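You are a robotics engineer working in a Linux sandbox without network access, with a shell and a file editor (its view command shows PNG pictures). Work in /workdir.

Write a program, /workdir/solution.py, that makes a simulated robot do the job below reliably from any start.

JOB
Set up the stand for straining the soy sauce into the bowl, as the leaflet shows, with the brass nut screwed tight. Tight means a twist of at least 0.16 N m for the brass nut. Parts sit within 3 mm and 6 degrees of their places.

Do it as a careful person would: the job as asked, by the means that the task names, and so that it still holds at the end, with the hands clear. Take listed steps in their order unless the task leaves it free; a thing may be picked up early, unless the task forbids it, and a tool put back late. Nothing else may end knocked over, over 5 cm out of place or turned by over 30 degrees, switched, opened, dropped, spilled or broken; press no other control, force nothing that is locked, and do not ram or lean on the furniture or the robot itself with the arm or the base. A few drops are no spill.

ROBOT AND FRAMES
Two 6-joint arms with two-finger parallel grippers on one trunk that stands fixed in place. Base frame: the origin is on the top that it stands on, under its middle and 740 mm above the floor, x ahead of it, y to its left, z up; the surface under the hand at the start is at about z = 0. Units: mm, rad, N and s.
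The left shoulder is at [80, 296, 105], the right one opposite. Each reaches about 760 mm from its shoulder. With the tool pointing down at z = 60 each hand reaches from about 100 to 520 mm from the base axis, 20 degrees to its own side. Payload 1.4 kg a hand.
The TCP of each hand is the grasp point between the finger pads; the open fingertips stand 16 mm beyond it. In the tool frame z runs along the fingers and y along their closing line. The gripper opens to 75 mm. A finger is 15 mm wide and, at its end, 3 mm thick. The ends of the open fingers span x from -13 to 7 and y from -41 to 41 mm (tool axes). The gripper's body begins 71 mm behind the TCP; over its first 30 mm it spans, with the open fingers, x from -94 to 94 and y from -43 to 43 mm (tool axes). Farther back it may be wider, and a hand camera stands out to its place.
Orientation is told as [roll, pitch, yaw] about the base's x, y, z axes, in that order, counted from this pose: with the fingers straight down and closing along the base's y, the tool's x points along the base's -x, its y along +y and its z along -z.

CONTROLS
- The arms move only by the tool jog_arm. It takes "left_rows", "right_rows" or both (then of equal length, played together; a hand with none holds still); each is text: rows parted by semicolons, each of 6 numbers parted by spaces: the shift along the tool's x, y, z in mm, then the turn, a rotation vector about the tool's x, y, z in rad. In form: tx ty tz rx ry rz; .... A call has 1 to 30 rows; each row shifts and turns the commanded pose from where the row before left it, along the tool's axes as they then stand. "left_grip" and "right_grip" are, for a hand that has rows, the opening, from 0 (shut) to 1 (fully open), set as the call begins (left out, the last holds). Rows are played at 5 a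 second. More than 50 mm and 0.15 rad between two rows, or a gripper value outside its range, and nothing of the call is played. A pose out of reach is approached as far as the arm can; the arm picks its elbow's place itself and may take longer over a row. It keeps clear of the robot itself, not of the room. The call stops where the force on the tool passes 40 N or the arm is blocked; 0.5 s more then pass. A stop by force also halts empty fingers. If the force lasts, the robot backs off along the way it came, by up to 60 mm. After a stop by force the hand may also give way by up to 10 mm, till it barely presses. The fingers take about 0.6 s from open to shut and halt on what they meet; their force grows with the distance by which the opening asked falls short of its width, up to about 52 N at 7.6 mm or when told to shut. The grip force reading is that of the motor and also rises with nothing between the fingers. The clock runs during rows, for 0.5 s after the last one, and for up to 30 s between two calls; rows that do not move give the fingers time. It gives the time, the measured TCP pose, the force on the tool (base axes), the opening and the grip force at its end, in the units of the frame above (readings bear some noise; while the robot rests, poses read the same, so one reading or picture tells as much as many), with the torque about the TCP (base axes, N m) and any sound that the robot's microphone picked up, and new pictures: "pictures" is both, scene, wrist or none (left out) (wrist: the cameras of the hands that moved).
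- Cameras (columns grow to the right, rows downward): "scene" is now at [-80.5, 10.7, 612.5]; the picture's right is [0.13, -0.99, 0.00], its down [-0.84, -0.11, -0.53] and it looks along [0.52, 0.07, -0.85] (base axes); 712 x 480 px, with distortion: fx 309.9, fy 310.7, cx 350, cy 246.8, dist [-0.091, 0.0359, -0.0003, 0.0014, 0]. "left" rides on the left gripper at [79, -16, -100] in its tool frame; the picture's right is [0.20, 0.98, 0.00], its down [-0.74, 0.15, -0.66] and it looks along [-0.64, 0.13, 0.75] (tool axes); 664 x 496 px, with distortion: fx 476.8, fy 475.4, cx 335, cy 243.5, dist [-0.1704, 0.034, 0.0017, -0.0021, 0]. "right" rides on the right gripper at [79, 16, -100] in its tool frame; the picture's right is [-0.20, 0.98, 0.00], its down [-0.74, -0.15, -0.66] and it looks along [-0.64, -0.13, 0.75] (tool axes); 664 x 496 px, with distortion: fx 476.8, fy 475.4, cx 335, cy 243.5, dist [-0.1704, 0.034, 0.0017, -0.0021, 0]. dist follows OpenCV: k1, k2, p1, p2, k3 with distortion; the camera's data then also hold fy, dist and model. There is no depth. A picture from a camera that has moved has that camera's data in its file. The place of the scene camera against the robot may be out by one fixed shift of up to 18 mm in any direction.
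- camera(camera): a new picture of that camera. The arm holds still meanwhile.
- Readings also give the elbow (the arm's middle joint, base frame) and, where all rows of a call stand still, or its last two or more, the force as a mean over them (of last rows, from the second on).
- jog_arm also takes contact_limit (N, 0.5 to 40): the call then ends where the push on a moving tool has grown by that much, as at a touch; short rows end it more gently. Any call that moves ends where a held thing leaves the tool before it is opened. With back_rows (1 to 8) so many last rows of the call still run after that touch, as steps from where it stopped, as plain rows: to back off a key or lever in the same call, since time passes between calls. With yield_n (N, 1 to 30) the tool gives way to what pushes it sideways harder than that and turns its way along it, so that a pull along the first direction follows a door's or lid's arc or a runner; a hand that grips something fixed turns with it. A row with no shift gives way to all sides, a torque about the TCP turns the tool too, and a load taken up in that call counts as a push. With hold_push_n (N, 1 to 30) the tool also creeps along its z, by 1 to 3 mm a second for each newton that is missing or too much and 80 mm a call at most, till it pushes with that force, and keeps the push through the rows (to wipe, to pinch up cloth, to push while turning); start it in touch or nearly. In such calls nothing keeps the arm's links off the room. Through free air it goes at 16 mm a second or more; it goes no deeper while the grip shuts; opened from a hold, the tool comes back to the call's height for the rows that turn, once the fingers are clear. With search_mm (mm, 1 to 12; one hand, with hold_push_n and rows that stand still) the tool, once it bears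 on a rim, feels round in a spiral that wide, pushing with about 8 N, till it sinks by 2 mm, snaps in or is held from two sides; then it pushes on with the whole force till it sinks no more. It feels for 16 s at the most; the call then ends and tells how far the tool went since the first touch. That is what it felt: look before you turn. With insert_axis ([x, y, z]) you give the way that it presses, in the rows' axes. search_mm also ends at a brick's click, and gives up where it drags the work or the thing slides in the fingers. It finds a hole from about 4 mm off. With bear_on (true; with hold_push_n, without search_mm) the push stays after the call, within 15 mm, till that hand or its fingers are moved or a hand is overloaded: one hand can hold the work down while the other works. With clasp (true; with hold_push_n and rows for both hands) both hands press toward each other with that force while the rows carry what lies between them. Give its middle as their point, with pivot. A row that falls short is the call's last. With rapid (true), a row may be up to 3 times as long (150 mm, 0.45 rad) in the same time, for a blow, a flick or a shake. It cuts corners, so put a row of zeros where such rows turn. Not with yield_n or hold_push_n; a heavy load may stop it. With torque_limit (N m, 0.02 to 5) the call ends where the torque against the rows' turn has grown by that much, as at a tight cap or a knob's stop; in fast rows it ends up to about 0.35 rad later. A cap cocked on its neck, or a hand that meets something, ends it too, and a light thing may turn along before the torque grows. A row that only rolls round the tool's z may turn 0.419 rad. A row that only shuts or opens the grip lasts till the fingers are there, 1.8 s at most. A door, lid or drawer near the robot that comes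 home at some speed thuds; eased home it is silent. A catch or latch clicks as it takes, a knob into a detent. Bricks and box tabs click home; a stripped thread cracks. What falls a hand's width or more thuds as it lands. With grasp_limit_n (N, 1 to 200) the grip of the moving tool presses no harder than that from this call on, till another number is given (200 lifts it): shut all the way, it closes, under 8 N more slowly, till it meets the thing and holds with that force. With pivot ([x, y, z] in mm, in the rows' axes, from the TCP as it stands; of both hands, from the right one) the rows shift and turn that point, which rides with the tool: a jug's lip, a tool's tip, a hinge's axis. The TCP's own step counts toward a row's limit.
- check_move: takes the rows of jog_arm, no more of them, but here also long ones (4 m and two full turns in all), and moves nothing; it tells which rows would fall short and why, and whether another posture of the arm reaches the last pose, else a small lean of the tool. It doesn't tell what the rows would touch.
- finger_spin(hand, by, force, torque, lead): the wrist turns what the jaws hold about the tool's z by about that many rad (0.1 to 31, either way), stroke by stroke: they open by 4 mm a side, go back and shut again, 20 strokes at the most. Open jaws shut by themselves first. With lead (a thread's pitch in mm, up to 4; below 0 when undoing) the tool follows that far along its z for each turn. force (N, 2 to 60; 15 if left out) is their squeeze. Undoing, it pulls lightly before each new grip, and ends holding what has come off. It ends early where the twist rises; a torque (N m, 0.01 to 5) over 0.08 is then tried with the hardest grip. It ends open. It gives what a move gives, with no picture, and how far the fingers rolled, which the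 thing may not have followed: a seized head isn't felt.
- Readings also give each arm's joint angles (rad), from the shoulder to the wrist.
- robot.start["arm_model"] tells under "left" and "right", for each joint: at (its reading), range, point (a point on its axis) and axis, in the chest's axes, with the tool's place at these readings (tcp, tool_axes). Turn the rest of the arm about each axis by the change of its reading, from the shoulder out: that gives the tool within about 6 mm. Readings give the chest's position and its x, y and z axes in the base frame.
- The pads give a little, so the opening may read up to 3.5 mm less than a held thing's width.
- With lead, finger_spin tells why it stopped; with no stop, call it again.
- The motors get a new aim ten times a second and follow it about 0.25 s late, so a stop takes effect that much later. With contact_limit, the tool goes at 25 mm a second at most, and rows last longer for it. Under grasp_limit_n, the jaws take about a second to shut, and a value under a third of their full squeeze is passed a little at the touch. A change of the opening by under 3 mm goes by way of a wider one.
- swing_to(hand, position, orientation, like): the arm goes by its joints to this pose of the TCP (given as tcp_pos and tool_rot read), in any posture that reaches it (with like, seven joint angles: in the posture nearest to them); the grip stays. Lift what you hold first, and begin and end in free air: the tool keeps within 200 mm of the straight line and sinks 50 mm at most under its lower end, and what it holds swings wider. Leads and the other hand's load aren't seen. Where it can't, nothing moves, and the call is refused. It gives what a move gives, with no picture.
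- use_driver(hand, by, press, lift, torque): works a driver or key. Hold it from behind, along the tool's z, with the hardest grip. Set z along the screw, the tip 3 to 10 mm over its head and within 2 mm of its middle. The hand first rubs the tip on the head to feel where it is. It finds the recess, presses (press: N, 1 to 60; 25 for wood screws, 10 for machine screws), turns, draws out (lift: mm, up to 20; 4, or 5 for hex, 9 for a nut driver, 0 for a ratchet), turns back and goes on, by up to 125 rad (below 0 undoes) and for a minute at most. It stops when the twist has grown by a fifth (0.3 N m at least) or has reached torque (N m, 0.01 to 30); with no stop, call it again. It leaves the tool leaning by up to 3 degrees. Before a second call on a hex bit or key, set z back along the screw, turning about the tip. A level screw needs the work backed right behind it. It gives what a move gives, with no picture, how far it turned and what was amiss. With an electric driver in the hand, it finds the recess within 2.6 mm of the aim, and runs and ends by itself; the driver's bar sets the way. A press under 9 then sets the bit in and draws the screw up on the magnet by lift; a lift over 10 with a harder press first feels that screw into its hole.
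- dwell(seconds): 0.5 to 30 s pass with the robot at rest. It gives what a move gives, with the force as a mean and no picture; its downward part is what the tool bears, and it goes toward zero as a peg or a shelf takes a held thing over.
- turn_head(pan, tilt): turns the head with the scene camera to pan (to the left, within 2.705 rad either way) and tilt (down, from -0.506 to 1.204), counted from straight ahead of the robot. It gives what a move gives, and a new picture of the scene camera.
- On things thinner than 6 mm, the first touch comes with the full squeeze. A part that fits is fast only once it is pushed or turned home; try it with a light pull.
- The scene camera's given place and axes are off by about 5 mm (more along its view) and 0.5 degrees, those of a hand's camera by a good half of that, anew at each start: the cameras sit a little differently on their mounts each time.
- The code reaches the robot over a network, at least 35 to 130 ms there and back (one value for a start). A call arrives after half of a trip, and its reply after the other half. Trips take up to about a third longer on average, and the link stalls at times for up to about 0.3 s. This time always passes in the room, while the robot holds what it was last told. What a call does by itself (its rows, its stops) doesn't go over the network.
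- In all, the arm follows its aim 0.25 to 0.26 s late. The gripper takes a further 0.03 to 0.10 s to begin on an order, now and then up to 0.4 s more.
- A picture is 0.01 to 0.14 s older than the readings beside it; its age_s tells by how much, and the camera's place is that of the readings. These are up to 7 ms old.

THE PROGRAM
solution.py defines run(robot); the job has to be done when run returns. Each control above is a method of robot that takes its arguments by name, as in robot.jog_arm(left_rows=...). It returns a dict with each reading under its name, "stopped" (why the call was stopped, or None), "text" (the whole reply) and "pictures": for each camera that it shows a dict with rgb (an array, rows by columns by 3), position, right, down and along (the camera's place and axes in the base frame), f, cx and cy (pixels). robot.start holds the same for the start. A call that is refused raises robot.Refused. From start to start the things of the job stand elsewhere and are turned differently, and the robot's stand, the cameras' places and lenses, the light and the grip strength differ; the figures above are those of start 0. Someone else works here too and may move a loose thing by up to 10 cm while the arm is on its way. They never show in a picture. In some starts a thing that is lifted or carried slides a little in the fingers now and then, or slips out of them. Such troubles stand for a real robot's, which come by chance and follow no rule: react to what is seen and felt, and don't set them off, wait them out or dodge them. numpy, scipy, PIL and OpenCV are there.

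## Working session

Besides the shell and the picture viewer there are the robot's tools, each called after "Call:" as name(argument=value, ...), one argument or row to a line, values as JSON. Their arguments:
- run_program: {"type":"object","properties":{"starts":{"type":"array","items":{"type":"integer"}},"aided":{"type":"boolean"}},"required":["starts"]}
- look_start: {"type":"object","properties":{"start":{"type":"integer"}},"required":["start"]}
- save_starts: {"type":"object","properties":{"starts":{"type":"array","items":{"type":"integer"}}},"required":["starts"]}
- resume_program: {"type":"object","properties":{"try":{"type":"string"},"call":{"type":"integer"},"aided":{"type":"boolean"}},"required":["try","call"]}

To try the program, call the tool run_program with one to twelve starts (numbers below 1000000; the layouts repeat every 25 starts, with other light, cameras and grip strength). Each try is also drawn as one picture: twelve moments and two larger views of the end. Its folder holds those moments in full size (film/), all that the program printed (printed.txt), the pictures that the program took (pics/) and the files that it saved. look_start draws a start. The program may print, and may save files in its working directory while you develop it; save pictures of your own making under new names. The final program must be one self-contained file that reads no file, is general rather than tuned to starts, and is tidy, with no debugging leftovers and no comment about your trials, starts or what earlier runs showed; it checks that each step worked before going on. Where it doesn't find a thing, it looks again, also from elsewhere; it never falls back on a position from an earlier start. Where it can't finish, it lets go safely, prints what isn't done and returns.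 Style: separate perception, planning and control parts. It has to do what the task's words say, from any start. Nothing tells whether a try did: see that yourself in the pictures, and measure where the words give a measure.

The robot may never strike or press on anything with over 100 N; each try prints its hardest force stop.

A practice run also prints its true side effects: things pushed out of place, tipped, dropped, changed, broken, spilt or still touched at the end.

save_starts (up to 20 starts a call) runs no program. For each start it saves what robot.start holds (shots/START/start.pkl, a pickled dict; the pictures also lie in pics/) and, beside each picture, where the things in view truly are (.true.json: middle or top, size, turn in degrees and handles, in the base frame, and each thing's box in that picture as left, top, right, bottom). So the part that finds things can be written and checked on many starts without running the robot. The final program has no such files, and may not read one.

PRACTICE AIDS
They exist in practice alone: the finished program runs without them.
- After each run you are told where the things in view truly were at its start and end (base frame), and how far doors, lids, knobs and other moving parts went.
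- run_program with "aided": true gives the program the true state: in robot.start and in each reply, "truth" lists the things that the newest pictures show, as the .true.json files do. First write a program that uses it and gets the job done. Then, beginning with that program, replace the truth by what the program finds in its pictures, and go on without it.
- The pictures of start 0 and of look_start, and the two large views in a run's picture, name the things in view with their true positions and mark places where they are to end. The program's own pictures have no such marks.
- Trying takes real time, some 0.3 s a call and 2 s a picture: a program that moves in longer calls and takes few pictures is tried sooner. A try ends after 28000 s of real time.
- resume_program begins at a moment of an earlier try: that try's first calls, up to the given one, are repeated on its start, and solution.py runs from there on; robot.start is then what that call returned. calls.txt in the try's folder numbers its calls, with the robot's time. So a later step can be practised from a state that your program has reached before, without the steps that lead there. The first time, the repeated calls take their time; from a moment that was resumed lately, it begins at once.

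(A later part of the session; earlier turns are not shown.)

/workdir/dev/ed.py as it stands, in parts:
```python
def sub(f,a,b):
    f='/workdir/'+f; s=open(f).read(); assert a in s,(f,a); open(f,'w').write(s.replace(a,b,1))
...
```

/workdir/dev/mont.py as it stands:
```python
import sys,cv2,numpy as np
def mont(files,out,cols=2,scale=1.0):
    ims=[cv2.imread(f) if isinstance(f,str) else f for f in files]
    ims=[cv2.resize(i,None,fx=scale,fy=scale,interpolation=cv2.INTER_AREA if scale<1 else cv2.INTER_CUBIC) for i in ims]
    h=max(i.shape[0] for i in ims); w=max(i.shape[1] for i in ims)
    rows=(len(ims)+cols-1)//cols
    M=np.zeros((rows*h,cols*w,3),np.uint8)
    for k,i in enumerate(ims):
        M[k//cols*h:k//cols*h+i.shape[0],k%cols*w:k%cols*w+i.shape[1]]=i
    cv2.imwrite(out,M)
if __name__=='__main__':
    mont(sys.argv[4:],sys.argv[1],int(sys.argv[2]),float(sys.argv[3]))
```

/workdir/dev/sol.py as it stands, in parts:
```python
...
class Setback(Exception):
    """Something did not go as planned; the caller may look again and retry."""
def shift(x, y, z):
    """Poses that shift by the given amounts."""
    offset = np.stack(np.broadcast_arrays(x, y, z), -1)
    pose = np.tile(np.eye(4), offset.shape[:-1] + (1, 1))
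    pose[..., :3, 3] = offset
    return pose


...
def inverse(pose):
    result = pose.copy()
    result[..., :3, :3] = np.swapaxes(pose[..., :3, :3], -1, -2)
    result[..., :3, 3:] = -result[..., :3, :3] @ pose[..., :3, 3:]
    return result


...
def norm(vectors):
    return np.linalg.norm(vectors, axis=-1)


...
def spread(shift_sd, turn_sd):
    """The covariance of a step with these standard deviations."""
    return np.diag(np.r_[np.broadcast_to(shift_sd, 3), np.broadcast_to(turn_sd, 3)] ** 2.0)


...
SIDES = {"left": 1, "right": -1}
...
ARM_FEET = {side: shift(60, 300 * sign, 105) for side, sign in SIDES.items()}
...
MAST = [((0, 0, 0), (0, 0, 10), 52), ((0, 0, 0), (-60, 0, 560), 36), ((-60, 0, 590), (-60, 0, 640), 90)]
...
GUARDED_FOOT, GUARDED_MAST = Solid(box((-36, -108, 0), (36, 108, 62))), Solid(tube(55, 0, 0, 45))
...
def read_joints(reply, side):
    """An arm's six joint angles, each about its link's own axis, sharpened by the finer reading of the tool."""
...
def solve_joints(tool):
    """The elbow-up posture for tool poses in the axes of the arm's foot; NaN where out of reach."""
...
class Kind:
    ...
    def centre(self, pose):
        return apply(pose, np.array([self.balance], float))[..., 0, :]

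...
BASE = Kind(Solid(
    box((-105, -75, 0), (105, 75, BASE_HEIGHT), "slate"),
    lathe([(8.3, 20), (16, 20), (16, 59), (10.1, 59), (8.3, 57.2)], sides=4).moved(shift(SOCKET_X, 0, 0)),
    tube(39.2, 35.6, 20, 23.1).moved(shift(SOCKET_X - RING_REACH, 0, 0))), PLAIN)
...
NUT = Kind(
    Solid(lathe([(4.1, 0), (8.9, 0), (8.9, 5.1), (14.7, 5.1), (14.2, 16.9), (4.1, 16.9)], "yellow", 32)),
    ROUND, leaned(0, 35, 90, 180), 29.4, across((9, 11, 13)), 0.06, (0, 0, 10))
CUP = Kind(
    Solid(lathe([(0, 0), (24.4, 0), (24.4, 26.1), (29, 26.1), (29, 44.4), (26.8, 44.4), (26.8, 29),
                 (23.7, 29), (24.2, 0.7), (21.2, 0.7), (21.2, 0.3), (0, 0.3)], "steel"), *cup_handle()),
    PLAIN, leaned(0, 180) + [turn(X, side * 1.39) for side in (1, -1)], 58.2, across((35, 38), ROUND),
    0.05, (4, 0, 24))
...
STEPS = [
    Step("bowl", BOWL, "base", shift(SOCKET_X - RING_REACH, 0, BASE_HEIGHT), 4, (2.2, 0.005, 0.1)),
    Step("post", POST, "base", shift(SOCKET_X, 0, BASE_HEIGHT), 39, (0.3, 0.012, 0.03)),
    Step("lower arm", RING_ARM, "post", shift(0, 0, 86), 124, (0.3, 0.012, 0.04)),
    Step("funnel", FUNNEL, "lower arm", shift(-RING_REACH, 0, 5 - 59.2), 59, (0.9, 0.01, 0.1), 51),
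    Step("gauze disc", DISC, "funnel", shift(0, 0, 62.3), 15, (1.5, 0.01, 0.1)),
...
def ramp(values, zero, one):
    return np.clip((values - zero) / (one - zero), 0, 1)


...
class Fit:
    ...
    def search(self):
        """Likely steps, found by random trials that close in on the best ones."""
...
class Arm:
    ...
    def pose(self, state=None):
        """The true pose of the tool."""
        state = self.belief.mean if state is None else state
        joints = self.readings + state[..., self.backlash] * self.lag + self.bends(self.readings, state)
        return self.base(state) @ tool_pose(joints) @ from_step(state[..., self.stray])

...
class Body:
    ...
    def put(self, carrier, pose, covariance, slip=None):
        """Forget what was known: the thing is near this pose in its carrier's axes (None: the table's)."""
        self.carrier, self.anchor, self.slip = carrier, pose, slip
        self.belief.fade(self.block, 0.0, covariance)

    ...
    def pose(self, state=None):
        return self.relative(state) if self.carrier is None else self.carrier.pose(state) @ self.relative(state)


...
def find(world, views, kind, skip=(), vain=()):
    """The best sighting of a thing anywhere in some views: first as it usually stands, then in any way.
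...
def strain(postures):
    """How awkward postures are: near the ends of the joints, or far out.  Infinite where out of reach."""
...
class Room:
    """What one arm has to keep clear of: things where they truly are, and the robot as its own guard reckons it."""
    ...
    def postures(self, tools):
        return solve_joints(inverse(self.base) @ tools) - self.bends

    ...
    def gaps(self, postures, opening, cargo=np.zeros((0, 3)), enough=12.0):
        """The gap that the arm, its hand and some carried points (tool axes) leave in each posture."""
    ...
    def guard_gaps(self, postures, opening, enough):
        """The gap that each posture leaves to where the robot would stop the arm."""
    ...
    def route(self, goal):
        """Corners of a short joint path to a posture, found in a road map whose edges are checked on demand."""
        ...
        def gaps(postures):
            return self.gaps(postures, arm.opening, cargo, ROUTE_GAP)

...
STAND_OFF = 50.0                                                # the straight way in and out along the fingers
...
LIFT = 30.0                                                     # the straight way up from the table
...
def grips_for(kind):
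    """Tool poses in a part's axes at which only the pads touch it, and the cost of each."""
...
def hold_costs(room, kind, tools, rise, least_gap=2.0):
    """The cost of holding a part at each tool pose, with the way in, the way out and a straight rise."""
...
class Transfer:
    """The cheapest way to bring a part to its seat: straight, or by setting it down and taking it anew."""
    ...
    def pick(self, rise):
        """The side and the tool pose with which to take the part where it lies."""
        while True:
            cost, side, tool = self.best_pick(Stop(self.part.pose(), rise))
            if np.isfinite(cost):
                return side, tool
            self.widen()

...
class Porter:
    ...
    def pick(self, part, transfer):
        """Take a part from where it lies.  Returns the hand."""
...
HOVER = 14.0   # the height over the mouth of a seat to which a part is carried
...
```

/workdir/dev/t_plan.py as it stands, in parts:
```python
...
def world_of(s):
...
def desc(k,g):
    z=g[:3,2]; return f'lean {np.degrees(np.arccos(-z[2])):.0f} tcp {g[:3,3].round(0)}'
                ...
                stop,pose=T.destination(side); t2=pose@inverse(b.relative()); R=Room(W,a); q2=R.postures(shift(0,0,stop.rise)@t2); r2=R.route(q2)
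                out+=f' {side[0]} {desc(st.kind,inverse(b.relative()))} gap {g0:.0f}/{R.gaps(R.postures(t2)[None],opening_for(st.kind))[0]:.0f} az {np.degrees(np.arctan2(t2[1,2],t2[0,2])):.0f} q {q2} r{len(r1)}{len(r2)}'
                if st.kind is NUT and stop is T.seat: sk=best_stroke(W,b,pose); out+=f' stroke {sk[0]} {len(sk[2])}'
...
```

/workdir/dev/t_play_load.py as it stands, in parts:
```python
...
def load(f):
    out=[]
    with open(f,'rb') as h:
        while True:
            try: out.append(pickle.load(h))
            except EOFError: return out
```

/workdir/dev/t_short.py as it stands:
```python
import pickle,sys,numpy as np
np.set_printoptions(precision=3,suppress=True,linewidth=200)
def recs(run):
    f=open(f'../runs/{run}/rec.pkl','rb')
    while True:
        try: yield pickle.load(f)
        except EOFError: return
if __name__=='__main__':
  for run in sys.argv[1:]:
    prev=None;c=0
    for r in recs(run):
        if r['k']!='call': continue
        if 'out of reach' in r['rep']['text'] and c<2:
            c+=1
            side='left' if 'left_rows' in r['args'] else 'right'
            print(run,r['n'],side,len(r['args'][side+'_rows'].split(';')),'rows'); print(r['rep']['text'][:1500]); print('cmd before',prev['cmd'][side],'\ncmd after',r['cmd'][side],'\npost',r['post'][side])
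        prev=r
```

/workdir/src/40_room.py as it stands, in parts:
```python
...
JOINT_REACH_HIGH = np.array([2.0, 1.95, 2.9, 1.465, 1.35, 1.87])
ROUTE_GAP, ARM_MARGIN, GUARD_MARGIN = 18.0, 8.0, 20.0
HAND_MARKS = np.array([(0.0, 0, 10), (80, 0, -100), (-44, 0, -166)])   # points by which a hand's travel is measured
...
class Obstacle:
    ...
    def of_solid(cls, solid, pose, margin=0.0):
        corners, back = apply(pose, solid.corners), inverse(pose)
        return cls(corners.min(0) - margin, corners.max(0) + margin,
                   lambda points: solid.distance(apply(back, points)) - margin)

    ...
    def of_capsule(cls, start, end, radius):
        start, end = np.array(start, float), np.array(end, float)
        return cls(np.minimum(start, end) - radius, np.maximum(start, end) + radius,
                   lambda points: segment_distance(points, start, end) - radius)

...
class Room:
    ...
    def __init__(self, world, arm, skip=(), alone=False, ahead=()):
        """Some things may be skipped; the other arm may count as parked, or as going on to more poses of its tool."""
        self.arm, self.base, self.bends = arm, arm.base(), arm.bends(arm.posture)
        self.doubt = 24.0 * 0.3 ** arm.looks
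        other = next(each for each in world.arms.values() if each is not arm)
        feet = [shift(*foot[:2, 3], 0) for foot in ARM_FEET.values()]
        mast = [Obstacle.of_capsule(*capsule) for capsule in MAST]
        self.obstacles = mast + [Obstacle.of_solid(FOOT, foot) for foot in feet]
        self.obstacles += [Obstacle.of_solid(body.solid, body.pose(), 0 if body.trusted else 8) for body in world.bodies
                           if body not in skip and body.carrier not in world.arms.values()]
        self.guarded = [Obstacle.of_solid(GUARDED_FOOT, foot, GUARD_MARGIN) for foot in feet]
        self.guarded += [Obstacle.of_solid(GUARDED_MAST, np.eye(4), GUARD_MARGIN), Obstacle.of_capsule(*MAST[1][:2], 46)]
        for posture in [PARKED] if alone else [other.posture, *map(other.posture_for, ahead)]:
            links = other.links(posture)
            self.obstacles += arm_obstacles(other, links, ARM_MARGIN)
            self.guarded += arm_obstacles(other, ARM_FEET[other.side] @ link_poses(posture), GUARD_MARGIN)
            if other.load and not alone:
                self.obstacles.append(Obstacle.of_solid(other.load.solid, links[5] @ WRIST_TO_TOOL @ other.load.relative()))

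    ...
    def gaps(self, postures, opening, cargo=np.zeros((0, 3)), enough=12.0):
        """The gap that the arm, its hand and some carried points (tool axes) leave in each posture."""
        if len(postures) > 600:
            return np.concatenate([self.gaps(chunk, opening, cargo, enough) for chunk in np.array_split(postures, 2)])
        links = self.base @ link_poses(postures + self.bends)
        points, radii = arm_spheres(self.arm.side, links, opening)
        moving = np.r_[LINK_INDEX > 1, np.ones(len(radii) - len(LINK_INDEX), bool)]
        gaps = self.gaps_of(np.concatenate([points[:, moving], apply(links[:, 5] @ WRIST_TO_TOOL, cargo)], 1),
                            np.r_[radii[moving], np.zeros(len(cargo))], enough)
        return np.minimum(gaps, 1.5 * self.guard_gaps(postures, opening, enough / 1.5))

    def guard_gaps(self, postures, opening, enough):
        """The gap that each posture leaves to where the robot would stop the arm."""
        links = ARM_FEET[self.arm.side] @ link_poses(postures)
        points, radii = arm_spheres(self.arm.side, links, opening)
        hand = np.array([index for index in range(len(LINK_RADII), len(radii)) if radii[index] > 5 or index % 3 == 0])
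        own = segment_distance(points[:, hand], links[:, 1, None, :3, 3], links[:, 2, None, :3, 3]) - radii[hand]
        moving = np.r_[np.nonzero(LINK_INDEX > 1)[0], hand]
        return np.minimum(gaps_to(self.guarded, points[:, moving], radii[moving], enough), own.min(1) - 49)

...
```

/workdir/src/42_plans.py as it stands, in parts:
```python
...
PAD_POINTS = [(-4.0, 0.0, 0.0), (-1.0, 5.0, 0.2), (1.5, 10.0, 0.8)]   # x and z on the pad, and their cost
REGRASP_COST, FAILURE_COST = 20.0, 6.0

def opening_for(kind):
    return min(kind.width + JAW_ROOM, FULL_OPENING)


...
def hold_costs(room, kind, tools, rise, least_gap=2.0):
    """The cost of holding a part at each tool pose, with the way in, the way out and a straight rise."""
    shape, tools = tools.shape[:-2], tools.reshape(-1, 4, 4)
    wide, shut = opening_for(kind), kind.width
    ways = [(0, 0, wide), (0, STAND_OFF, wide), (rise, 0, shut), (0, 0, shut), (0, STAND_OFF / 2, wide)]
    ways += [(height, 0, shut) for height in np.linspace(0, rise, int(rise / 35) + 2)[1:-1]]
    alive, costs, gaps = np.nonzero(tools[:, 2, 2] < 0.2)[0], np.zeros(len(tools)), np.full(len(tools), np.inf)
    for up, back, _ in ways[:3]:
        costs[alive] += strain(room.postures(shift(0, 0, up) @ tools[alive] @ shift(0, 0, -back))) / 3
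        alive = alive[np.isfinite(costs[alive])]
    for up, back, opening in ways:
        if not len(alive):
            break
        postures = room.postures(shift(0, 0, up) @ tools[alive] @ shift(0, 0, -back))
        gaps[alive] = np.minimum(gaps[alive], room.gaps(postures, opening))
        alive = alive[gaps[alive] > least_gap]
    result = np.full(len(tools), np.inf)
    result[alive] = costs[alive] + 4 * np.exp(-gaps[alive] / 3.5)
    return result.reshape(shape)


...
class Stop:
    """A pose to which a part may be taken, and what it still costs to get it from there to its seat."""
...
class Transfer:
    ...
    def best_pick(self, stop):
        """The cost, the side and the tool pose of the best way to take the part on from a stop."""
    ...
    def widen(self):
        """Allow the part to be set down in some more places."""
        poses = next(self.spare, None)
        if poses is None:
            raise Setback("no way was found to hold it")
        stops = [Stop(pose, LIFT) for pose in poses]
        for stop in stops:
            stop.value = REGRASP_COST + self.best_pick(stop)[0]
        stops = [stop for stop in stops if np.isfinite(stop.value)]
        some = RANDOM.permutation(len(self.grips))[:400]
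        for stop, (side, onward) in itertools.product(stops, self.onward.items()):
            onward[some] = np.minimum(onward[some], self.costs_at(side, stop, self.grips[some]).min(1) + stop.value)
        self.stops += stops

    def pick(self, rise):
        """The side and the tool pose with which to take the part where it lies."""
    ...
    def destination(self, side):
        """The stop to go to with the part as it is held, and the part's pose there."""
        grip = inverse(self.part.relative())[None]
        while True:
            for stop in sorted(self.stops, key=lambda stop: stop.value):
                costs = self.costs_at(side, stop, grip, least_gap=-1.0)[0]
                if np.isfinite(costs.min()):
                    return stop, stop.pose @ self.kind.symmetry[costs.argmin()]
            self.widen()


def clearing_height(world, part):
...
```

```bash
cd /workdir/dev; cat tru.py; cat t_guard.py | head -80; grep -n "===== cup" -A60 ../runs/025_start118/log.txt | cut -c1-200 | head -90
```

```text
from sol import *
import pickle,glob,json,time
from mont import mont
np.set_printoptions(precision=2,suppress=True,linewidth=170)
KN={'catch bowl':BOWL,'square post':POST,'ring arm':RING_ARM,'steel funnel':FUNNEL,'gauze disc':DISC,'red spacer':SPACER,'strainer cup':CUP,'seed basket':BASKET,'brass nut':NUT,'blue board':BLUE_BOARD,'green board':GREEN_BOARD,'slate base':BASE,'washing tub':TUB,'straining stand leaflet':LEAFLET}
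def survey_log(s): return pickle.load(open(glob.glob(f'/workdir/runs/01[12]_start{s}/log.pkl')[0],'rb'))
def truth(L):
    out={}
    for e in L:
        for t in e['rep'].get('truth',[]):
            if t['name'] in KN: out[(t['name'],round(t['centre'][0]/30) if t['name']=='ring arm' else 0,round(t['centre'][1]/30) if t['name']=='ring arm' else 0)]=t
    return list(out.values())
def tpose(t):
    k=KN[t['name']]; yaw=np.radians(t['yaw']+(0 if k in(CUP,TUB) else 90))
    return shift(*t['centre'])@turn(Z,yaw)@shift(*-(k.solid.middle if k not in (TUB,LEAFLET) else np.array([0,0,t['centre'][2]])))
STARTS=[s for s in range(25) if s!=17]
def overlay(view,cam,items,scale=1,col=(255,0,255),im=None):
    if im is None: im=cv2.resize(view.rgb[...,::-1],None,fx=scale,fy=scale,interpolation=cv2.INTER_CUBIC)
    C=inverse(cam)
    for i,(s,M) in enumerate(items):
        P=s.outline(C@M,3/view.focal[0]/scale**.5)[0]; Xc=apply(C@M,P); Xc=Xc[view.shows(Xc)]
        for s2,M2 in items: Xc=Xc[~s2.hides(C@M2,Xc)]
        for u in (view.project(Xc)+.5)*scale-.5: cv2.circle(im,(int(u[0]*16),int(u[1]*16)),9,col,-1,cv2.LINE_AA,4)
    return im
import sys,glob,re
from sol import *
from t_short import recs
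def spheres(side,q,opening=75):
    links=ARM_FEET[side]@link_poses(q); c,r=hand_spheres(side,round(opening))
    return np.vstack([link_centres(links),apply(links[5]@WRIST_TO_TOOL,c)]),np.r_[LINK_RADII,r]
def report(side,q,oq,op):
    c,r=spheres(side,q,op); other='left' if side=='right' else 'right'
    out=[]
    obs={'foot0':Obstacle.of_capsule(*MAST[0]),'mast':Obstacle.of_capsule(*MAST[1]),'ofoot':Obstacle.of_solid(FOOT,shift(*ARM_FEET[other][:2,3],0))}
    oc,orr=spheres(other,oq); obs['oarm']=Obstacle.of_spheres(oc[:17],orr[:17])
    for k,o in obs.items():
        d=o.distance(c[7:])-r[7:]; i=d.argmin()+7
        out.append(f'{k}: {d.min():.0f} (sph {i} r{r[i]:.0f} at {c[i].round()})')
    print('   ',' | '.join(out))
if __name__=='__main__':
  for run in sorted(glob.glob('../runs/02[2-5]_*')):
    run=run.split('/')[-1]; c=0
    try:
      for r in recs(run):
        if r['k']=='call' and 'out of reach' in r['rep']['text'] and c<4:
            c+=1
            side='left' if 'left_rows' in r['args'] else 'right'; other='left' if side=='right' else 'right'
            print(run,r['n'],side,re.search(r'\(row.*\)',r['rep']['text']).group(0))
            report(side,read_joints(r['rep'],side),read_joints(r['rep'],other),r['rep'][side+'_gripper_width'])
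    except Exception as e: print(run,e)
918:[598 1217s] ===== cup
919-[599 1224s] travel left 2 [0.0, -0.6, 1.45, 0.7, 0.0, 0.0] short [ 4.4 -2.7 -4.2 -2.1  9.7 -3.1]
920-[600 1225s] opening right 75.0 -> 74.8 0.1
921-[601 1232s] travel right 2 [-0.88, -0.28, 2.27, 1.37, 0.09, 0.56] short [ 13.5  -4.    7.1 -11.6  -1.6  13.7]
922-[602 1232s]   reg (602, 'right') [ 0.4 -0.1  0.3 -3.   0.8 -2.8] 1.1s blue bo:0.58 basket:0.80 cup:0.69 
923-[603 1234s] glide right [  0.2   7.1 -30.9] err [ 1.1  2.1  0.5  3.4 -1.9  4.4] F [-0.7, 0.1, 2.1] 74.8
924-[603 1234s] trim 0 err [1.1 2.1 0.5] [ 3.4 -1.9  4.4] bias [ 1.9  0.3 -2.5  0.7 -0.8 -0.6] f [0.4, 1.01, 1.16, 1.16, 1.39, 1.43]
925-[604 1234s]   reg (604, 'right') [-0.6  0.3  0.4 -1.6 -1.7  2.3] 0.8s blue bo:0.58 basket:0.83 cup:0.65 
926-[605 1237s] glide right [ -1.3   2.2 -20.1] err [ 0.5  0.3 -0.3  5.   4.5 -4.8] F [-0.5, -1.1, 2.1] 74.8
927-[605 1237s] trim 0 err [ 0.5  0.3 -0.3] [ 5.   4.5 -4.8] bias [ 1.9 -2.  -2.   0.5 -1.  -2.3] f [0.4, 0.96, 1.17, 1.17, 1.39, 1.39]
928-[606 1237s]   reg (606, 'right') [ 0.4 -0.7  0.  -2.3 -1.6 -3.9] 0.7s blue bo:0.84 cup:0.61 
929-[606 1237s] trim 0 err [ 0.8  0.6 -0.5] [ 2.5  8.1 -2.1] bias [ 1.9 -2.  -2.   0.5 -1.  -2.3] f [0.4, 0.96, 1.17, 1.17, 1.39, 1.39]
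930-[607 1239s] opening right 0.0 -> 57.9 26.5
931-[608 1241s] glide right [ 0.  0. 30.] err [ 1.1 -1.7  1.2 -9.2 -4.  -7.4] F [0.5, 0.4, -3.9] 57.9
932-[609 1241s]   reg (609, 'right') [ 0.1 -0.  -0.5 -2.1  1.8  0. ] 1.5s blue bo:0.66 basket:0.89 cup:0.64  held [ 0.5 -0.3 -0.1 -2.1 -1.8 -2.2]
933-[609 1241s] hold cup True tcp [-3.9  0.3 38.1] z [-0.21, -0.01, -0.98] | off [ 332.6 -175.9 -114.3] [-20.4  15.3] yaw 213
934-[609 1241s] SETDOWN [ 377.  -252.1    8. ] tilt 0.00
935-[610 1246s] travel right 3 [-0.08, 0.12, 1.96, 1.07, 0.24, 1.85] short [ 0.7 -0.5 11.1 -3.7 -0.5  5.8]
936-[611 1246s]   reg (611, 'right') [-1.1  0.9  0.4  0.9  0.9  4.4] 0.9s blue bo:0.96 cup:0.67  held [  0.8  -0.2  -0.1   3.  -16.5   0.7]
937-[611 1246s] hold cup True tcp [-3.7  0.2 38.1] z [-0.23, -0.0, -0.97] | off [ 217.8   40.8 -108.9] [-6.  14.8] yaw -259
938-[612 1249s] glide right [ -0.8   0.3 -26.4] err [-2.3  1.6 -0.9 -0.7  2.9 14.8] F [0.6, 0.3, 2.0] 57.9
939-[613 1250s] trim 1 err [-0.4 -0.5 -0.3] [-11.1  -3.5  -3.6] bias [ 0.5  1.8  3.2 -1.  -0.2  3.3] f [0.49, 0.88, 0.95, 1.2, 1.36, 1.19]
940-[614 1251s] glide right [ 0.4  0.5 -7.2] err [-1.  -0.1  1.4 -0.7  1.1 -0.9] F [1.1, 0.3, 2.7] 57.9
941-[616 1253s] opening right 75.0 -> 74.6 0.1
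942-[617 1255s] glide right [ -2.8 -11.2  48.7] err [ 0.3  0.9  0.6 -2.9 -3.5  5.7] F [0.3, 1.0, -2.4] 74.6
943-[618 1255s]   reg (618, 'right') [ 0.3 -0.3 -0.1 -2.9 -0.2  1.5] 1.0s blue bo:1.00 cup:0.67 
944-[619 1257s] opening right 75.0 -> 74.6 0.0
945-[620 1262s] travel right 2 [0.11, -0.44, 2.42, 0.48, 0.11, -0.03] short [-1.  -9.   8.4  5.5  5.3 -7.8]
946-[621 1262s]   reg (621, 'right') [ 0.8  0.7 -0.4  1.5 -2.7 -2.2] 0.8s base:0.78 blue bo:0.97 cup:0.64 
947-[622 1265s] glide right [ 15.9   4.3 -24.5] err [ 0.  -0.4 -1.2 -1.5 -2.1  9.2] F [1.0, -0.8, 3.0] 74.6
948-[622 1265s] trim 0 err [ 0.  -0.4 -1.2] [-1.5 -2.1  9.2] bias [-1.5 -4.8  3.6  4.8  1.4 -0.2] f [0.53, 0.87, 0.98, 1.15, 1.29, 1.18]
949-[623 1265s]   reg (623, 'right') [-0.1 -0.3 -0.2  1.9 -1.4 -0.9] 1.3s base:0.65 blue bo:0.88 cup:0.56 
950-[624 1267s] glide right [ 13.    3.8 -13.2] err [-1.1  0.2  1.2 -2.7 -0.9 -2.2] F [0.4, -1.9, 2.7] 74.6
951-[624 1267s] trim 0 err [-1.1  0.2  1.2] [-2.7 -0.9 -2.2] bias [-3.1 -2.4  3.6  2.4  3.9 -1.4] f [0.52, 0.92, 0.98, 1.18, 1.23, 1.14]
952-[625 1267s]   reg (625, 'right') [-0.3 -0.2  0.2 -0.6 -1.4 -0.7] 0.8s base:0.84 blue bo:0.98 cup:0.61 
953-[625 1267s] trim 0 err [-0.8 -0.3  1. ] [-3.9 -1.8 -4.7] bias [-3.1 -2.4  3.6  2.4  3.9 -1.4] f [0.52, 0.92, 0.98, 1.18, 1.23, 1.14]
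954-[626 1269s] opening right 0.0 -> 56.9 25.5
955-[627 1271s] glide right [ 0.  0. 30.] err [-1.3  0.9 -0.3  4.   3.1 -5.3] F [-0.6, -0.3, -4.0] 56.9
956-[628 1271s]   reg (628, 'right') [-0.3  0.5 -0.2 -0.2  0.  -1.8] 0.9s base:0.78 blue bo:0.98 cup:0.56  held [ -0.1  -0.3  -1.  -12.1   0.6  -8.7]
957-[628 1271s] hold cup True tcp [ 2.7 -5.1 46.7] z [-0.32, 0.59, -0.74] | off [ 216.6   37.1 -111.2] [ 5.  18.6] yaw -247
958-[629 1276s] travel right 3 [0.84, -0.03, 1.55, 0.94, -0.22, 0.34] short [ 2.8 -1.  -1.3  7.4 -0.8 -2. ]
959-[630 1276s]   reg (630, 'right') [ 0.5  0.3  0.3 -0.4 -1.4  1. ] 1.4s nut:0.57 upper a:0.67 cup:0.61  held [ -0.1  -0.4  -0.9 -16.6  -1.5 -12.7]
960-[630 1276s] hold cup True tcp [ 2.6 -5.3 46.7] z [-0.31, 0.59, -0.74] | off [-2.2  2.2 40.2] [ 9.6 -2.9] yaw 1
961-[631 1279s] opening left 75.0 -> 75.0 0.0
962-[632 1284s] travel left 2 [-0.67, -0.91, 2.7, -0.02, -0.39, -1.44] short [-5.3  0.2 -0.1 -2.2 10.8 -5.4]
963-[632 1284s] aim left [336.  -34.5 173.3] dir [0.9, -0.34, -0.26] range 275
964-[633 1284s] SLIP funnel
965-[633 1284s] SLIP post
966-[633 1284s]   reg (633, 'left') [-0.5  0.1  0.9 -3.4  1.5  0.3] 1.3s base:0.80 blue bo:0.86 bowl:0.84 gauze d:0.65 nut:0.65 lower a:0.72 upper a:0.77 cup:0.70 funnel:0.77  held [ -0.3  -0.4  -0.8 
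967-[633 1284s] hold cup True tcp [ 2.7 -5.4 46.7] z [-0.32, 0.59, -0.74] | off [-3.1  1.5 38.8] [ 4.7 -1.7] yaw -1
968-[634 1290s] travel left 2 [0.01, 0.06, 1.62, 1.42, -1.26, -1.78] short [  7.2 -14.    9.  -10.9 -11.1 -15.6]
969-[634 1290s] aim left [336.  -34.5 173.3] dir [-0.24, -0.54, -0.81] range 347
970-[635 1290s]   reg (635, 'left') [ 0.  -0.3  0.   1.1  2.   1.8] 2.1s base:0.84 blue bo:0.90 bowl:0.76 spacer:0.78 gauze d:0.78 nut:0.87 lower a:0.85 upper a:0.81 cup:0.53 funnel:0.68  held [ -0.3 
971-[635 1290s] RELOCATE cup False [0. 0. 0. 0. 0. 0.]
972-[635 1290s] hold cup True tcp [ 2.7 -5.3 46.6] z [-0.31, 0.59, -0.75] | off [-2.7  1.9 38.1] [ 7.7 -7.3] yaw -1
973-[635 1290s] LINEUP (0, 0)
974-[636 1297s] swoop err [-0.6  1.5  1.1] [ 7.2 -4.   8.3] bias [-2.3  0.7 -0.1  9.   0.3 -0.7] f [0.54, 0.86, 0.99, 1.07, 1.18, 1.1]
975-[637 1297s]   reg (637, 'right') [-0.1  0.7  0.2  2.2  0.3  0.7] 1.7s green b:0.88 nut:0.59 upper a:0.63 cup:0.65  held [ -0.2  -0.4  -0.8 -19.8  -0.4 -16. ]
976-[638 1297s] SLIP cup
977-[638 1297s]   reg (638, 'left') [-0.1  0.1 -0.1  1.3  1.7 -0.8] 3.0s base:0.86 blue bo:0.93 bowl:0.72 spacer:0.78 gauze d:0.78 nut:0.87 lower a:0.83 upper a:0.82 cup:0.66 funnel:0.63  held [  2.  
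978-[638 1297s] hold cup True tcp [ 2.  -4.4 48.7] z [-0.34, 0.58, -0.74] | off [ 0.6 -1.  33.5] [-24.4  -1.5] yaw -1
```

```bash
cd /workdir/dev; cat > t_18.py <<'E'
from t_plan import *
W,TH=world_of(18)
for k,v in TH.items():
    for b in v: print(b.name if hasattr(b,'name') else '?',b.kind.centre(b.pose()),np.degrees(np.arctan2(b.pose()[1,0],b.pose()[0,0])).round())
b=TH[CUP][0]
grips,gc=grips_for(CUP)
for side in SIDES:
    R=Room(W,W.arms[side],[b],alone=True)
    tools=b.pose()@grips
    c=hold_costs(R,CUP,tools,30.)
    print(side,np.isfinite(c).sum())
    q=R.postures(tools); ok=np.isfinite(strain(q))&(tools[:,2,2]<.2)
    print(' reach',ok.sum())
    if ok.any():
        g=R.gaps(q[ok],75); gg=R.guard_gaps(q[ok],75,12); print(np.sort(g)[::-1][:10],np.sort(gg)[::-1][:10])
        old=R.guard_gaps; R.guard_gaps=lambda p,o,e: np.full(len(p),99.)
        c=hold_costs(R,CUP,tools,30.); print(' without guard',np.isfinite(c).sum()); R.guard_gaps=old
        for i in np.argsort(c)[:6]:
            print('   ',c[i].round(1),desc(CUP,grips[i]),q[i],[R.guard_gaps(R.postures((tools[i]@shift(0,0,-bk))[None]),75,50)[0].round() for bk in (0,25,50)])
E
python3 t_18.py
```

```text
catch bowl [ 435.   -351.     24.15] 167.0
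square post [450. 135.  93.] 0.0
ring arm [316.77 370.4   18.  ] -74.0
ring arm [309.52 209.92  21.  ] 77.0
steel funnel [ 446.  -160.    63.3] -54.0
gauze disc [ 319.   -187.     15.85] -97.0
red spacer [204.  90.  10.] 109.0
seed basket [ 255.   -299.     22.15] -165.0
brass nut [ 182.   -209.     10.55] -118.0
blue board [ 365. -280.    0.] 0.0
green board [365. 220.   0.] 0.0
straining stand leaflet [ 620. -220.    0.] 0.0
washing tub [ 445. -540.    0.] 0.0
slate base [360.  -30.    0.5] 0.0
strainer cup [ 149.58 -363.52   23.8 ] -77.0
left 0
 reach 294
[-23.97 -27.59 -29.11 -30.9  -33.61 -33.94 -34.01 -34.02 -34.18 -34.27] [ -8.16  -8.93 -11.1  -12.03 -13.1  -13.46 -13.74 -14.58 -15.63 -15.98]
 without guard 0
    inf lean 165 tcp [ 4.  0. 36.] [-1.44   nan   nan   nan -0.02  0.09] [np.float64(nan), np.float64(nan), np.float64(nan)]
    inf lean 165 tcp [ 2.  0. 30.] [-1.44   nan   nan   nan -0.02  0.09] [np.float64(nan), np.float64(nan), np.float64(nan)]
    inf lean 165 tcp [ 1.  0. 25.] [-1.44   nan   nan   nan -0.02  0.09] [np.float64(nan), np.float64(nan), np.float64(nan)]
    inf lean 150 tcp [ 3.  0. 37.] [-1.43   nan   nan   nan -0.04  0.08] [np.float64(nan), np.float64(nan), np.float64(nan)]
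    inf lean 150 tcp [ 3.  0. 31.] [-1.43   nan   nan   nan -0.04  0.08] [np.float64(nan), np.float64(nan), np.float64(nan)]
    inf lean 150 tcp [ 4.  0. 26.] [-1.43   nan   nan   nan -0.04  0.08] [np.float64(nan), np.float64(nan), np.float64(nan)]
right 0
 reach 872
[-1.36 -2.45 -2.84 -3.82 -4.51 -5.28 -5.54 -5.94 -5.94 -6.34] [-0.16 -0.9  -1.9  -2.34 -2.37 -2.55 -2.89 -2.94 -3.01 -3.2 ]
 without guard 251
    0.4 lean 0 tcp [-3. -3. 35.] [-0.58 -0.46  2.53  1.05  0.   -0.02] [np.float64(-52.0), np.float64(-42.0), np.float64(-31.0)]
    0.4 lean 0 tcp [-1. -1. 40.] [-0.58 -0.45  2.51  1.07  0.   -0.02] [np.float64(-48.0), np.float64(-38.0), np.float64(-27.0)]
    0.4 lean 0 tcp [-3. -3. 38.] [-0.58 -0.46  2.52  1.06  0.   -0.02] [np.float64(-51.0), np.float64(-41.0), np.float64(-29.0)]
    0.4 lean 0 tcp [-1. -1. 40.] [-0.66 -0.45  2.51  1.07 -0.    0.16] [np.float64(-29.0), np.float64(-22.0), np.float64(-12.0)]
    0.4 lean 6 tcp [ 0.  0. 45.] [-0.59 -0.57  2.53  1.06  0.   -0.03] [np.float64(-53.0), np.float64(-43.0), np.float64(-31.0)]
    0.4 lean 6 tcp [-1. -1. 43.] [-0.59 -0.58  2.55  1.06  0.   -0.03] [np.float64(-55.0), np.float64(-45.0), np.float64(-33.0)]
```

```bash
cd /workdir/dev; cat t_short.py | head -30; cat x_guard.py | head -70; cat ../runs/026*/printed.txt | head -80
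```

```text
import pickle,sys,numpy as np
np.set_printoptions(precision=3,suppress=True,linewidth=200)
def recs(run):
    f=open(f'../runs/{run}/rec.pkl','rb')
    while True:
        try: yield pickle.load(f)
        except EOFError: return
if __name__=='__main__':
  for run in sys.argv[1:]:
    prev=None;c=0
    for r in recs(run):
        if r['k']!='call': continue
        if 'out of reach' in r['rep']['text'] and c<2:
            c+=1
            side='left' if 'left_rows' in r['args'] else 'right'
            print(run,r['n'],side,len(r['args'][side+'_rows'].split(';')),'rows'); print(r['rep']['text'][:1500]); print('cmd before',prev['cmd'][side],'\ncmd after',r['cmd'][side],'\npost',r['post'][side])
        prev=r
import pickle
def run(robot):
    world=World(); rig=Rig(robot,world); rig.unfold(); rng=np.random.default_rng(1); out=[]
    def gap(side,q,op):
        links=ARM_FEET[side]@link_poses(q); c,r=hand_spheres(side,op)
        c=np.vstack([link_centres(links)[7:],apply(links[5]@WRIST_TO_TOOL,c)]); r=np.r_[LINK_RADII[7:],r]
        return min((o.distance(c)-r).min() for o in OBS[side])
    OBS={}
    for side in SIDES:
        other=rig.other(rig.hands[side]); l=ARM_FEET[other.side]@link_poses(other.command)
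        OBS[side]=[Obstacle.of_capsule(*c) for c in MAST]+[Obstacle.of_solid(FOOT,shift(*f[:2,3],0)) for f in ARM_FEET.values()]+[Obstacle.of_spheres(link_centres(l),LINK_RADII)]
    for k in range(900):
        side='left' if k<600 else 'right'; hand=rig.hands[side]; sg=SIDES[side]
        if k%150==0: op=[75,40][(k//150)%2]; hand.set_opening(op)
        while True:
            centre=[(0,0),(60,-300*sg),(60,-300*sg),(60,300*sg)][rng.integers(4)]
            a=rng.uniform(-2,2); d=rng.uniform(50,190); p=np.r_[centre[0]+d*np.cos(a),centre[1]+d*np.sin(a),rng.uniform(5,70)]
            tool=shift(*p)@turn(Z,rng.uniform(-np.pi,np.pi))@turn(Y,rng.uniform(-1.1,.4))@turn(X,rng.normal()*.1)@DOWN
            back=shift(*rng.normal(size=2)*30,rng.uniform(30,90))@tool@shift(0,0,-rng.uniform(0,60))
            q=solve_joints(inverse(ARM_FEET[side])@np.array([back,tool]))
            if not np.isfinite(strain(q)).all(): continue
            if not(-25<gap(side,q[1],op)<15 and gap(side,q[0],op)>45): continue
            mid=np.r_[q[0][0],PARKED[1:]]; path=np.vstack([np.linspace(hand.command,mid,5),np.linspace(mid,q[0],9)[1:]])
            if min(gap(side,x,op) for x in path)>30: break
        poses=tool_pose(np.vstack([path,q[1]]))
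        rows=';'.join(' '.join(f'{v:.5f}' for v in r) for r in to_step(inverse(poses[:-1])@poses[1:]))
        try: t=robot.check_move(**{side+'_rows':rows})['text']
        except robot.Refused as e: t='REFUSED '+str(e)
        out.append(dict(side=side,op=op,back=back,tool=tool,text=t,other=rig.other(hand).command))
        if k<4: print(t)
    pickle.dump(out,open('guard.pkl','wb'))
left hand would fall short: row 13 (row 13: the arm would meet the robot's body; short by 46.0 mm and 0.0 rad; no clear posture reaches the last pose from here)
left hand would fall short: row 13 (row 13: the arm would meet the robot's body; short by 20.0 mm and 0.0 rad; no clear posture reaches the last pose from here; it does with the tool turned by [-0.157, -0.07, 0.192] rad about the base axes)
every row is in reach
left hand would fall short: row 13 (row 13: the arm would meet the robot's body; short by 40.0 mm and 0.0 rad; no clear posture reaches the last pose from here; it does with the tool turned by [0.052, 0.244, -0.454] rad about the base axes)
```

```bash
cd /workdir/dev; cat > t_g4.py <<'E'
from t_plan import *
import re
from t_short import recs
W,TH=world_of(18)
D=pickle.load(open(glob.glob('../runs/026*/guard.pkl')[0],'rb'))
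R={s:Room(W,W.arms[s],[],alone=True) for s in SIDES}
rows=[]
for d in D:
    q=solve_joints(inverse(ARM_FEET[d['side']])@d['tool'])
    g=R[d['side']].guard_gaps(q[None],d['op'],60)[0]
    ok='every row' in d['text']; m=re.search(r'row (\d+): ([^;]*);',d['text'])
    p=d['tool'][:3,3]; zone='mast' if abs(p[1])<170 and norm(p[:2])<200 else 'own' if p[1]*SIDES[d['side']]>0 else 'other'
    rows.append((g,ok,zone,m.group(2) if m else '',int(m.group(1)) if m else 0))
for zone in ('mast','own','other'):
    print(zone)
    for lo in range(-45,25,5):
        s=[r for r in rows if r[2]==zone and lo<=r[0]<lo+5]
        print('  ',lo,len(s),sum(r[1] for r in s))
print(set(r[3] for r in rows))
# postures actually reached in runs
for run in ['025_start118','025_start114','025_start106','025_start102']:
    gs=[]
    for r in recs(run):
        if r['k']=='call' and 'left_joint angles' in r['rep']:
            for s in SIDES:
                q=read_joints(r['rep'],s); R[s].guarded=R[s].guarded[:4]
                gs.append((R[s].guard_gaps(q[None],r['rep'][s+'_gripper_width'],40)[0].round(1),r['n'],s))
    print(run,sorted(gs)[:8])
E
python3 t_g4.py
```

```text
mast
   -45 7 0
   -40 16 0
   -35 25 0
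   -30 30 5
   -25 35 13
   -20 40 30
   -15 19 16
   -10 19 19
   -5 10 10
   0 6 6
   5 1 1
   10 0 0
   15 0 0
   20 0 0
own
   -45 67 0
   -40 57 1
   -35 64 0
   -30 93 6
   -25 69 14
   -20 66 18
   -15 42 11
   -10 16 10
   -5 5 4
   0 0 0
   5 0 0
   10 0 0
   15 0 0
   20 0 0
other
   -45 8 0
   -40 6 0
   -35 15 0
   -30 9 0
   -25 19 7
   -20 14 6
   -15 15 14
   -10 16 16
   -5 6 6
   0 0 0
   5 0 0
   10 0 0
   15 0 0
   20 0 0
{'', 'the arm would meet the other arm', "the arm would meet the robot's body"}
025_start118 [(np.float64(-11.9), 312, 'right'), (np.float64(-9.2), 310, 'right'), (np.float64(-8.5), 404, 'left'), (np.float64(-8.4), 410, 'left'), (np.float64(-8.1), 605, 'right'), (np.float64(-7.8), 406, 'left'), (np.float64(-7.8), 407, 'left'), (np.float64(-6.5), 409, 'left')]
025_start114 [(np.float64(10.9), 175, 'right'), (np.float64(11.4), 173, 'right'), (np.float64(15.7), 79, 'left'), (np.float64(15.8), 78, 'left'), (np.float64(15.9), 71, 'left'), (np.float64(15.9), 77, 'left'), (np.float64(16.0), 65, 'left'), (np.float64(16.0), 68, 'left')]
025_start106 [(np.float64(-9.1), 161, 'right'), (np.float64(0.3), 163, 'right'), (np.float64(2.2), 159, 'right'), (np.float64(2.3), 591, 'right'), (np.float64(2.6), 575, 'left'), (np.float64(3.4), 570, 'left'), (np.float64(5.1), 576, 'left'), (np.float64(5.2), 577, 'left')]
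025_start102 [(np.float64(-4.2), 526, 'left'), (np.float64(-3.5), 524, 'left'), (np.float64(6.9), 608, 'left'), (np.float64(8.3), 520, 'left'), (np.float64(8.6), 521, 'left'), (np.float64(9.2), 522, 'left'), (np.float64(9.5), 518, 'left'), (np.float64(11.0), 523, 'left')]
```

```bash
cd /workdir; cat dev/ed.py; python3 - <<'E'
import sys; sys.path.insert(0,'dev')
from ed import *
sub('src/40_room.py',"ROUTE_GAP, ARM_MARGIN, GUARD_MARGIN = 18.0, 8.0, 20.0","ROUTE_GAP, ARM_MARGIN, GUARD_MARGIN = 18.0, 8.0, 10.0")
sub('src/40_room.py',"""        self.guarded = [Obstacle.of_solid(GUARDED_FOOT, foot, GUARD_MARGIN) for foot in feet]
        self.guarded += [Obstacle.of_solid(GUARDED_MAST, np.eye(4), GUARD_MARGIN), Obstacle.of_capsule(*MAST[1][:2], 46)]
""","""        self.guarded = [Obstacle.of_solid(GUARDED_FOOT, foot, GUARD_MARGIN) for foot in feet]
        self.guarded += [Obstacle.of_solid(GUARDED_MAST, np.eye(4), GUARD_MARGIN), mast[1]]
""")
sub('src/40_room.py',"return np.minimum(gaps, 1.5 * self.guard_gaps(postures, opening, enough / 1.5))","return np.minimum(gaps, self.guard_gaps(postures, opening, enough))")
sub('src/40_room.py',"own.min(1) - 49)","own.min(1) - 39)")
sub('src/42_plans.py',"REGRASP_COST, FAILURE_COST = 20.0, 6.0","REGRASP_COST, GUARD_COST, FAILURE_COST = 20.0, 24.0, 8.0")
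sub('src/42_plans.py',"""    result[alive] = costs[alive] + 4 * np.exp(-gaps[alive] / 3.5)
""","""    if len(alive):
        guarded = ramp(room.guard_gaps(room.postures(tools[alive]), wide, 12.0), 12, 0)
        result[alive] = costs[alive] + 4 * np.exp(-gaps[alive] / 3.5) + GUARD_COST * guarded
""")
sub('src/42_plans.py','''        """Allow the part to be set down in some more places."""
        poses = next(self.spare, None)
        if poses is None:
            raise Setback("no way was found to hold it")
''','''        """Allow the part to be set down in some more places.  Returns False when there are no more."""
        poses = next(self.spare, None)
        if poses is None:
            return False
''')
sub('src/42_plans.py',"""        self.stops += stops
""","""        self.stops += stops
        return True
""")
sub('src/42_plans.py',"""        while True:
            cost, side, tool = self.best_pick(Stop(self.part.pose(), rise))
            if np.isfinite(cost):
                return side, tool
            self.widen()
""","""        here = Stop(self.part.pose(), rise)
        cost, side, tool = self.best_pick(here)
        while cost >= (np.inf if self.stops[1:] else REGRASP_COST) and self.widen():
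            cost, side, tool = self.best_pick(here)
        if not np.isfinite(cost):
            raise Setback("no way was found to take it up")
        return side, tool
""")
sub('src/42_plans.py',"""                    return stop, stop.pose @ self.kind.symmetry[costs.argmin()]
            self.widen()
""","""                    return stop, stop.pose @ self.kind.symmetry[costs.argmin()]
            if not self.widen():
                raise Setback("no place was found to take it to")
""")
E
python3 build.py; cd dev; python3 - <<'E'
s=open('t_plan.py').read()
s=s.replace("gap {g0:.0f}/","guard {R.guard_gaps(R.postures(tool)[None],opening_for(st.kind),40)[0]:.0f}/{R.guard_gaps(R.postures(t2)[None],opening_for(st.kind),40)[0]:.0f} gap {g0:.0f}/")
open('t_plan.py','w').write(s)
E
(timeout 560 python3 t_plan.py 18 3 4 24 2 6 9 12 14 15 0 1 > /tmp/p1.txt 2>&1) &
(timeout 560 python3 t_plan.py 5 7 8 10 11 13 16 19 20 21 22 23 > /tmp/p2.txt 2>&1) ; wait; cat /tmp/p1.txt /tmp/p2.txt | python3 -c "
import sys,re
for l in sys.stdin:
    g=[int(x) for m in re.findall(r'guard (-?\d+)/(-?\d+)',l) for x in m]
    if l.startswith('==') or 'FAIL' in l or 'NOWIT' in l or 'missing' in l or 'Error' in l or (g and min(g)<14) or 'REGR' in l: print(l[:20].strip(),g,'REGRASP'*l.count('REGRASP'),l[l.find('FAIL'):].strip() if 'FAIL' in l else '','NOWIT'*('NOWIT' in l), l if 'Error' in l else '')
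"
```

```text
def sub(f,a,b):
    f='/workdir/'+f; s=open(f).read(); assert a in s,(f,a); open(f,'w').write(s.replace(a,b,1))
def cut(f,a,b,new):
    f='/workdir/'+f; s=open(f).read(); i=s.index(a); j=s.index(b,i) if b else len(s); open(f,'w').write(s[:i]+new+s[j:])
== layout 18 [360. - []    
lower arm  6.5s [5 [40, 34, 39, 40] REGRASP   
cup        7.8s [9 [8, 40, 40, 40] REGRASP   
== layout 3 [345. -3 []    
lower arm  2.2s [5 [40, 40, 40, 40] REGRASP   
== layout 4 [360. -3 []    
lower arm  3.0s [5 [40, 40, 40, 40] REGRASP   
== layout 24 [355. - []    
lower arm  4.7s [5 [40, 40, 40, 40] REGRASP   
spacer     3.5s [2 [40, 40, 40, 40] REGRASP   
cup        6.8s [1 [40, 40, 40, 40] REGRASP   
== layout 2 [360.  7 []    
== layout 6 [ 360. - []    
funnel     1.4s [1 [13, 40]    
nut        8.9s [2 [40, 40, 40, 40] REGRASP   
cup        6.3s [9 [9, 40, 40, 40] REGRASP   
== layout 9 [360. -3 []    
gauze disc 1.6s [5 [13, 40]    
== layout 12 [360. - []    
spacer     5.4s [2 [40, 24, 31, 40] REGRASP   
cup        6.4s [9 [23, 40, 40, 40] REGRASP   
== layout 14 [ 360. []    
lower arm  1.7s [2 [40, 40, 20, 40] REGRASP   
== layout 15 [360. 2 []    
lower arm  4.0s [5 [40, 40, 40, 40] REGRASP   
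spacer     7.0s [1 [27, 40, 40, 40] REGRASP   
nut        2.2s [4 [13, 40]    
== layout 0 [360.  7 []    
spacer     2.4s [2 [40, 40, 40, 40] REGRASP   
cup        4.8s [8 [40, 40, 40, 40] REGRASP   
== layout 1 [360.  7 []    
lower arm  2.9s [3 [40, 40, 40, 40] REGRASP   
== layout 5 [360. 27 []    
lower arm  20.3s [ [40, 20, 40, 40, 25, 40] REGRASPREGRASP   
nut        26.8s [ []  FAIL no free route for the left arm  
== layout 7 [360.  7 []    
lower arm  3.2s [3 [40, 40, 40, 40] REGRASP   
== layout 8 [ 360. - []    
lower arm  1.0s [3 [40, 40, 40, 40] REGRASP   
== layout 10 [328. []    
lower arm  3.0s [5 [40, 40, 40, 40] REGRASP   
spacer     3.1s [3 [40, 40, 40, 40] REGRASP   
basket     2.2s [2 [13, 40]    
== layout 11 [ 360. []    
lower arm  1.6s [2 [40, 40, 40, 40] REGRASP   
cup        6.3s [9 [40, 40, 40, 40] REGRASP   
== layout 13 [352. - []    
cup        8.6s [1 [16, 40, 40, 40] REGRASP   
== layout 16 [310. []    
== layout 19 [ 360. []    
lower arm  1.6s [2 [40, 40, 38, 40] REGRASP   
== layout 20 [360. []    
cup        4.9s [8 [9, 40]    
== layout 21 [ 310. []    
lower arm  1.2s [3 [37, 40, 35, 40] REGRASP   
== layout 22 [360. []    
lower arm  3.1s [3 [40, 40, 28, 40] REGRASP   
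== layout 23 [360. - []    
lower arm  3.7s [5 [40, 40, 40, 40] REGRASP   
spacer     4.3s [2 [40, 40, 40, 40] REGRASP   
```

```bash
cd /workdir/dev; grep -A11 "layout 5 " /tmp/p2.txt | cut -c1-420; cat > t_5.py <<'E'
from t_plan import *
W,TH=world_of(5)
for k,v in TH.items():
    for b in v: print(b.name if hasattr(b,'name') else '?',b.kind.centre(b.pose()),np.degrees(np.arctan2(b.pose()[1,0],b.pose()[0,0])).round())
N={'base':TH[BASE][0]}
for st in STEPS[:7]:
    b=N[st.part]=TH[st.kind].pop(0); b.put(N[st.host],st.seat,spread(1,.01))
st=STEPS[7]; b=TH[NUT][0]
T=Transfer(W,b,N[st.host].pose()@st.seat,st.travel+HOVER,[])
side,tool=T.pick(LIFT); a=W.arms[side]; print(side,len(T.stops),desc(NUT,inverse(b.pose())@tool),tool[:3,2])
R=Room(W,a); a.opening=opening_for(NUT); q=R.postures(tool@shift(0,0,-STAND_OFF)); print(q,R.gaps(q[None],a.opening,enough=50),R.guard_gaps(q[None],a.opening,50))
for i in range(4):
    t0=time.time()
    try: print(R.route(q))
    except Setback as e: print(e)
    print(time.time()-t0)
E
python3 t_5.py
```

```text
== layout 5 [360. 270.]
  bowl       1.4s [16, 0]  l lean 31 tcp [-41. -20.  35.] guard 40/40 gap 12/12 az -15 q [-0.34 -0.42  2.4   0.6   0.04  0.23] r23 wit 4.3 d352 el25 x86 r2 back2
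  post       1.1s [147, 46]  l lean 66 tcp [ -2.  -0. 171.] guard 40/40 gap 12/12 az 0 q [-0.13 -0.4   2.06  0.3   0.12 -0.05] r23 wit 1.5 d275 el45 x70 r2 back2
  lower arm  20.3s [5, 13]  l lean 48 tcp [ 3.  0. 31.] guard 40/20 gap 12/12 az -75 q [-1.32  1.04  0.69  0.55  0.01 -0.01] r24 back2 REGRASP r lean 6 tcp [ 4.  0. 28.] guard 40/40 gap 12/12 az -90 q [ 0.2  -0.41  2.43  1.14 -0.1  -1.37] r24 back2 REGRASP l lean 48 tcp [-4. -0. 37.] guard 25/40 gap 12/6 az 0 q [-0.11 -0.12  1.48  0.93  0.08 -0.07] r23 wit 1.2 d275 el15 x68 r2 back3
  funnel     2.4s [19, 13]  l lean 45 tcp [-2.  2. 75.] guard 40/40 gap 12/5 az -60 q [ 0.49 -0.23  2.04  1.29 -0.78 -1.62] r23 wit 0.7 d275 el15 x83 r2 back2
  gauze disc 1.5s [59, 23]  l lean 42 tcp [-2. -4. 27.] guard 40/40 gap 12/7 az -0 q [-0.16 -0.53  2.15  0.78  0.11 -0.12] r23 wit 1.0 d220 el6 x67 r2 back2
  spacer     0.7s [14, 9]  l lean 45 tcp [ 6. -0. 21.] guard 40/40 gap 5/10 az -0 q [-0.11 -0.1   1.5   0.94  0.07 -0.08] r23 wit 1.2 d275 el6 x82 r2 back2
  upper arm  0.7s [33, 13]  l lean 48 tcp [-3.  0. 31.] guard 40/40 gap 12/12 az -0 q [-0.11 -0.12  1.51  0.9   0.08 -0.07] r23 wit 1.2 d275 el6 x82 r2 back2
  nut        26.8s [44, 17]  FAIL no free route for the left arm
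  cup        1.1s [28, 11]  l lean 30 tcp [ 2. -3. 47.] guard 40/40 gap 12/6 az 30 q [-0.24 -0.18  1.55  1.36  0.35 -0.69] r23 wit 1.7 d275 el6 x66 r2 back2
  basket     1.2s [27, 16]  l lean 48 tcp [ 3. -6. 36.] guard 40/40 gap 12/6 az -0 q [-0.18 -0.55  1.91  0.92  0.13 -0.12] r23 wit 1.0 d275 el15 x68 r2 back2
== layout 7 [360.  70.]
catch bowl [420.   -35.    24.15] 0.0
square post [420. 459.  93.] 6.0
ring arm [320.57 672.02  19.  ] -156.0
ring arm [348.41 531.57  21.  ] 6.0
steel funnel [363.   75.   63.3] 74.0
gauze disc [294.   -81.    15.85] -123.0
red spacer [515. 334.  10.] 149.0
strainer cup [224.16 117.36  20.8 ] 164.0
seed basket [174.   -89.    14.15] 164.0
brass nut [333.   397.    14.55] 26.0
slate base [360.  270.    0.5] 0.0
washing tub [ 445. -240.    0.] 0.0
green board [326. 534.   0.] 6.0
blue board [365.  20.   0.] 0.0
straining stand leaflet [620.  80.   0.] 0.0
left 5 lean 0 tcp [ 1. -1. 23.] [ 0. -0. -1.]
[ 0.25  0.22  1.76  1.14 -0.    0.59] [34.25] [50.]
[[ 0.   -0.6   1.45  0.7   0.    0.  ]
 [ 0.25  0.22  1.76  1.14 -0.    0.59]]
0.01231694221496582
[[ 0.   -0.6   1.45  0.7   0.    0.  ]
 [ 0.25  0.22  1.76  1.14 -0.    0.59]]
0.01201009750366211
[[ 0.   -0.6   1.45  0.7   0.    0.  ]
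 [ 0.25  0.22  1.76  1.14 -0.    0.59]]
0.011996984481811523
[[ 0.   -0.6   1.45  0.7   0.    0.  ]
 [ 0.25  0.22  1.76  1.14 -0.    0.59]]
0.011932849884033203
```

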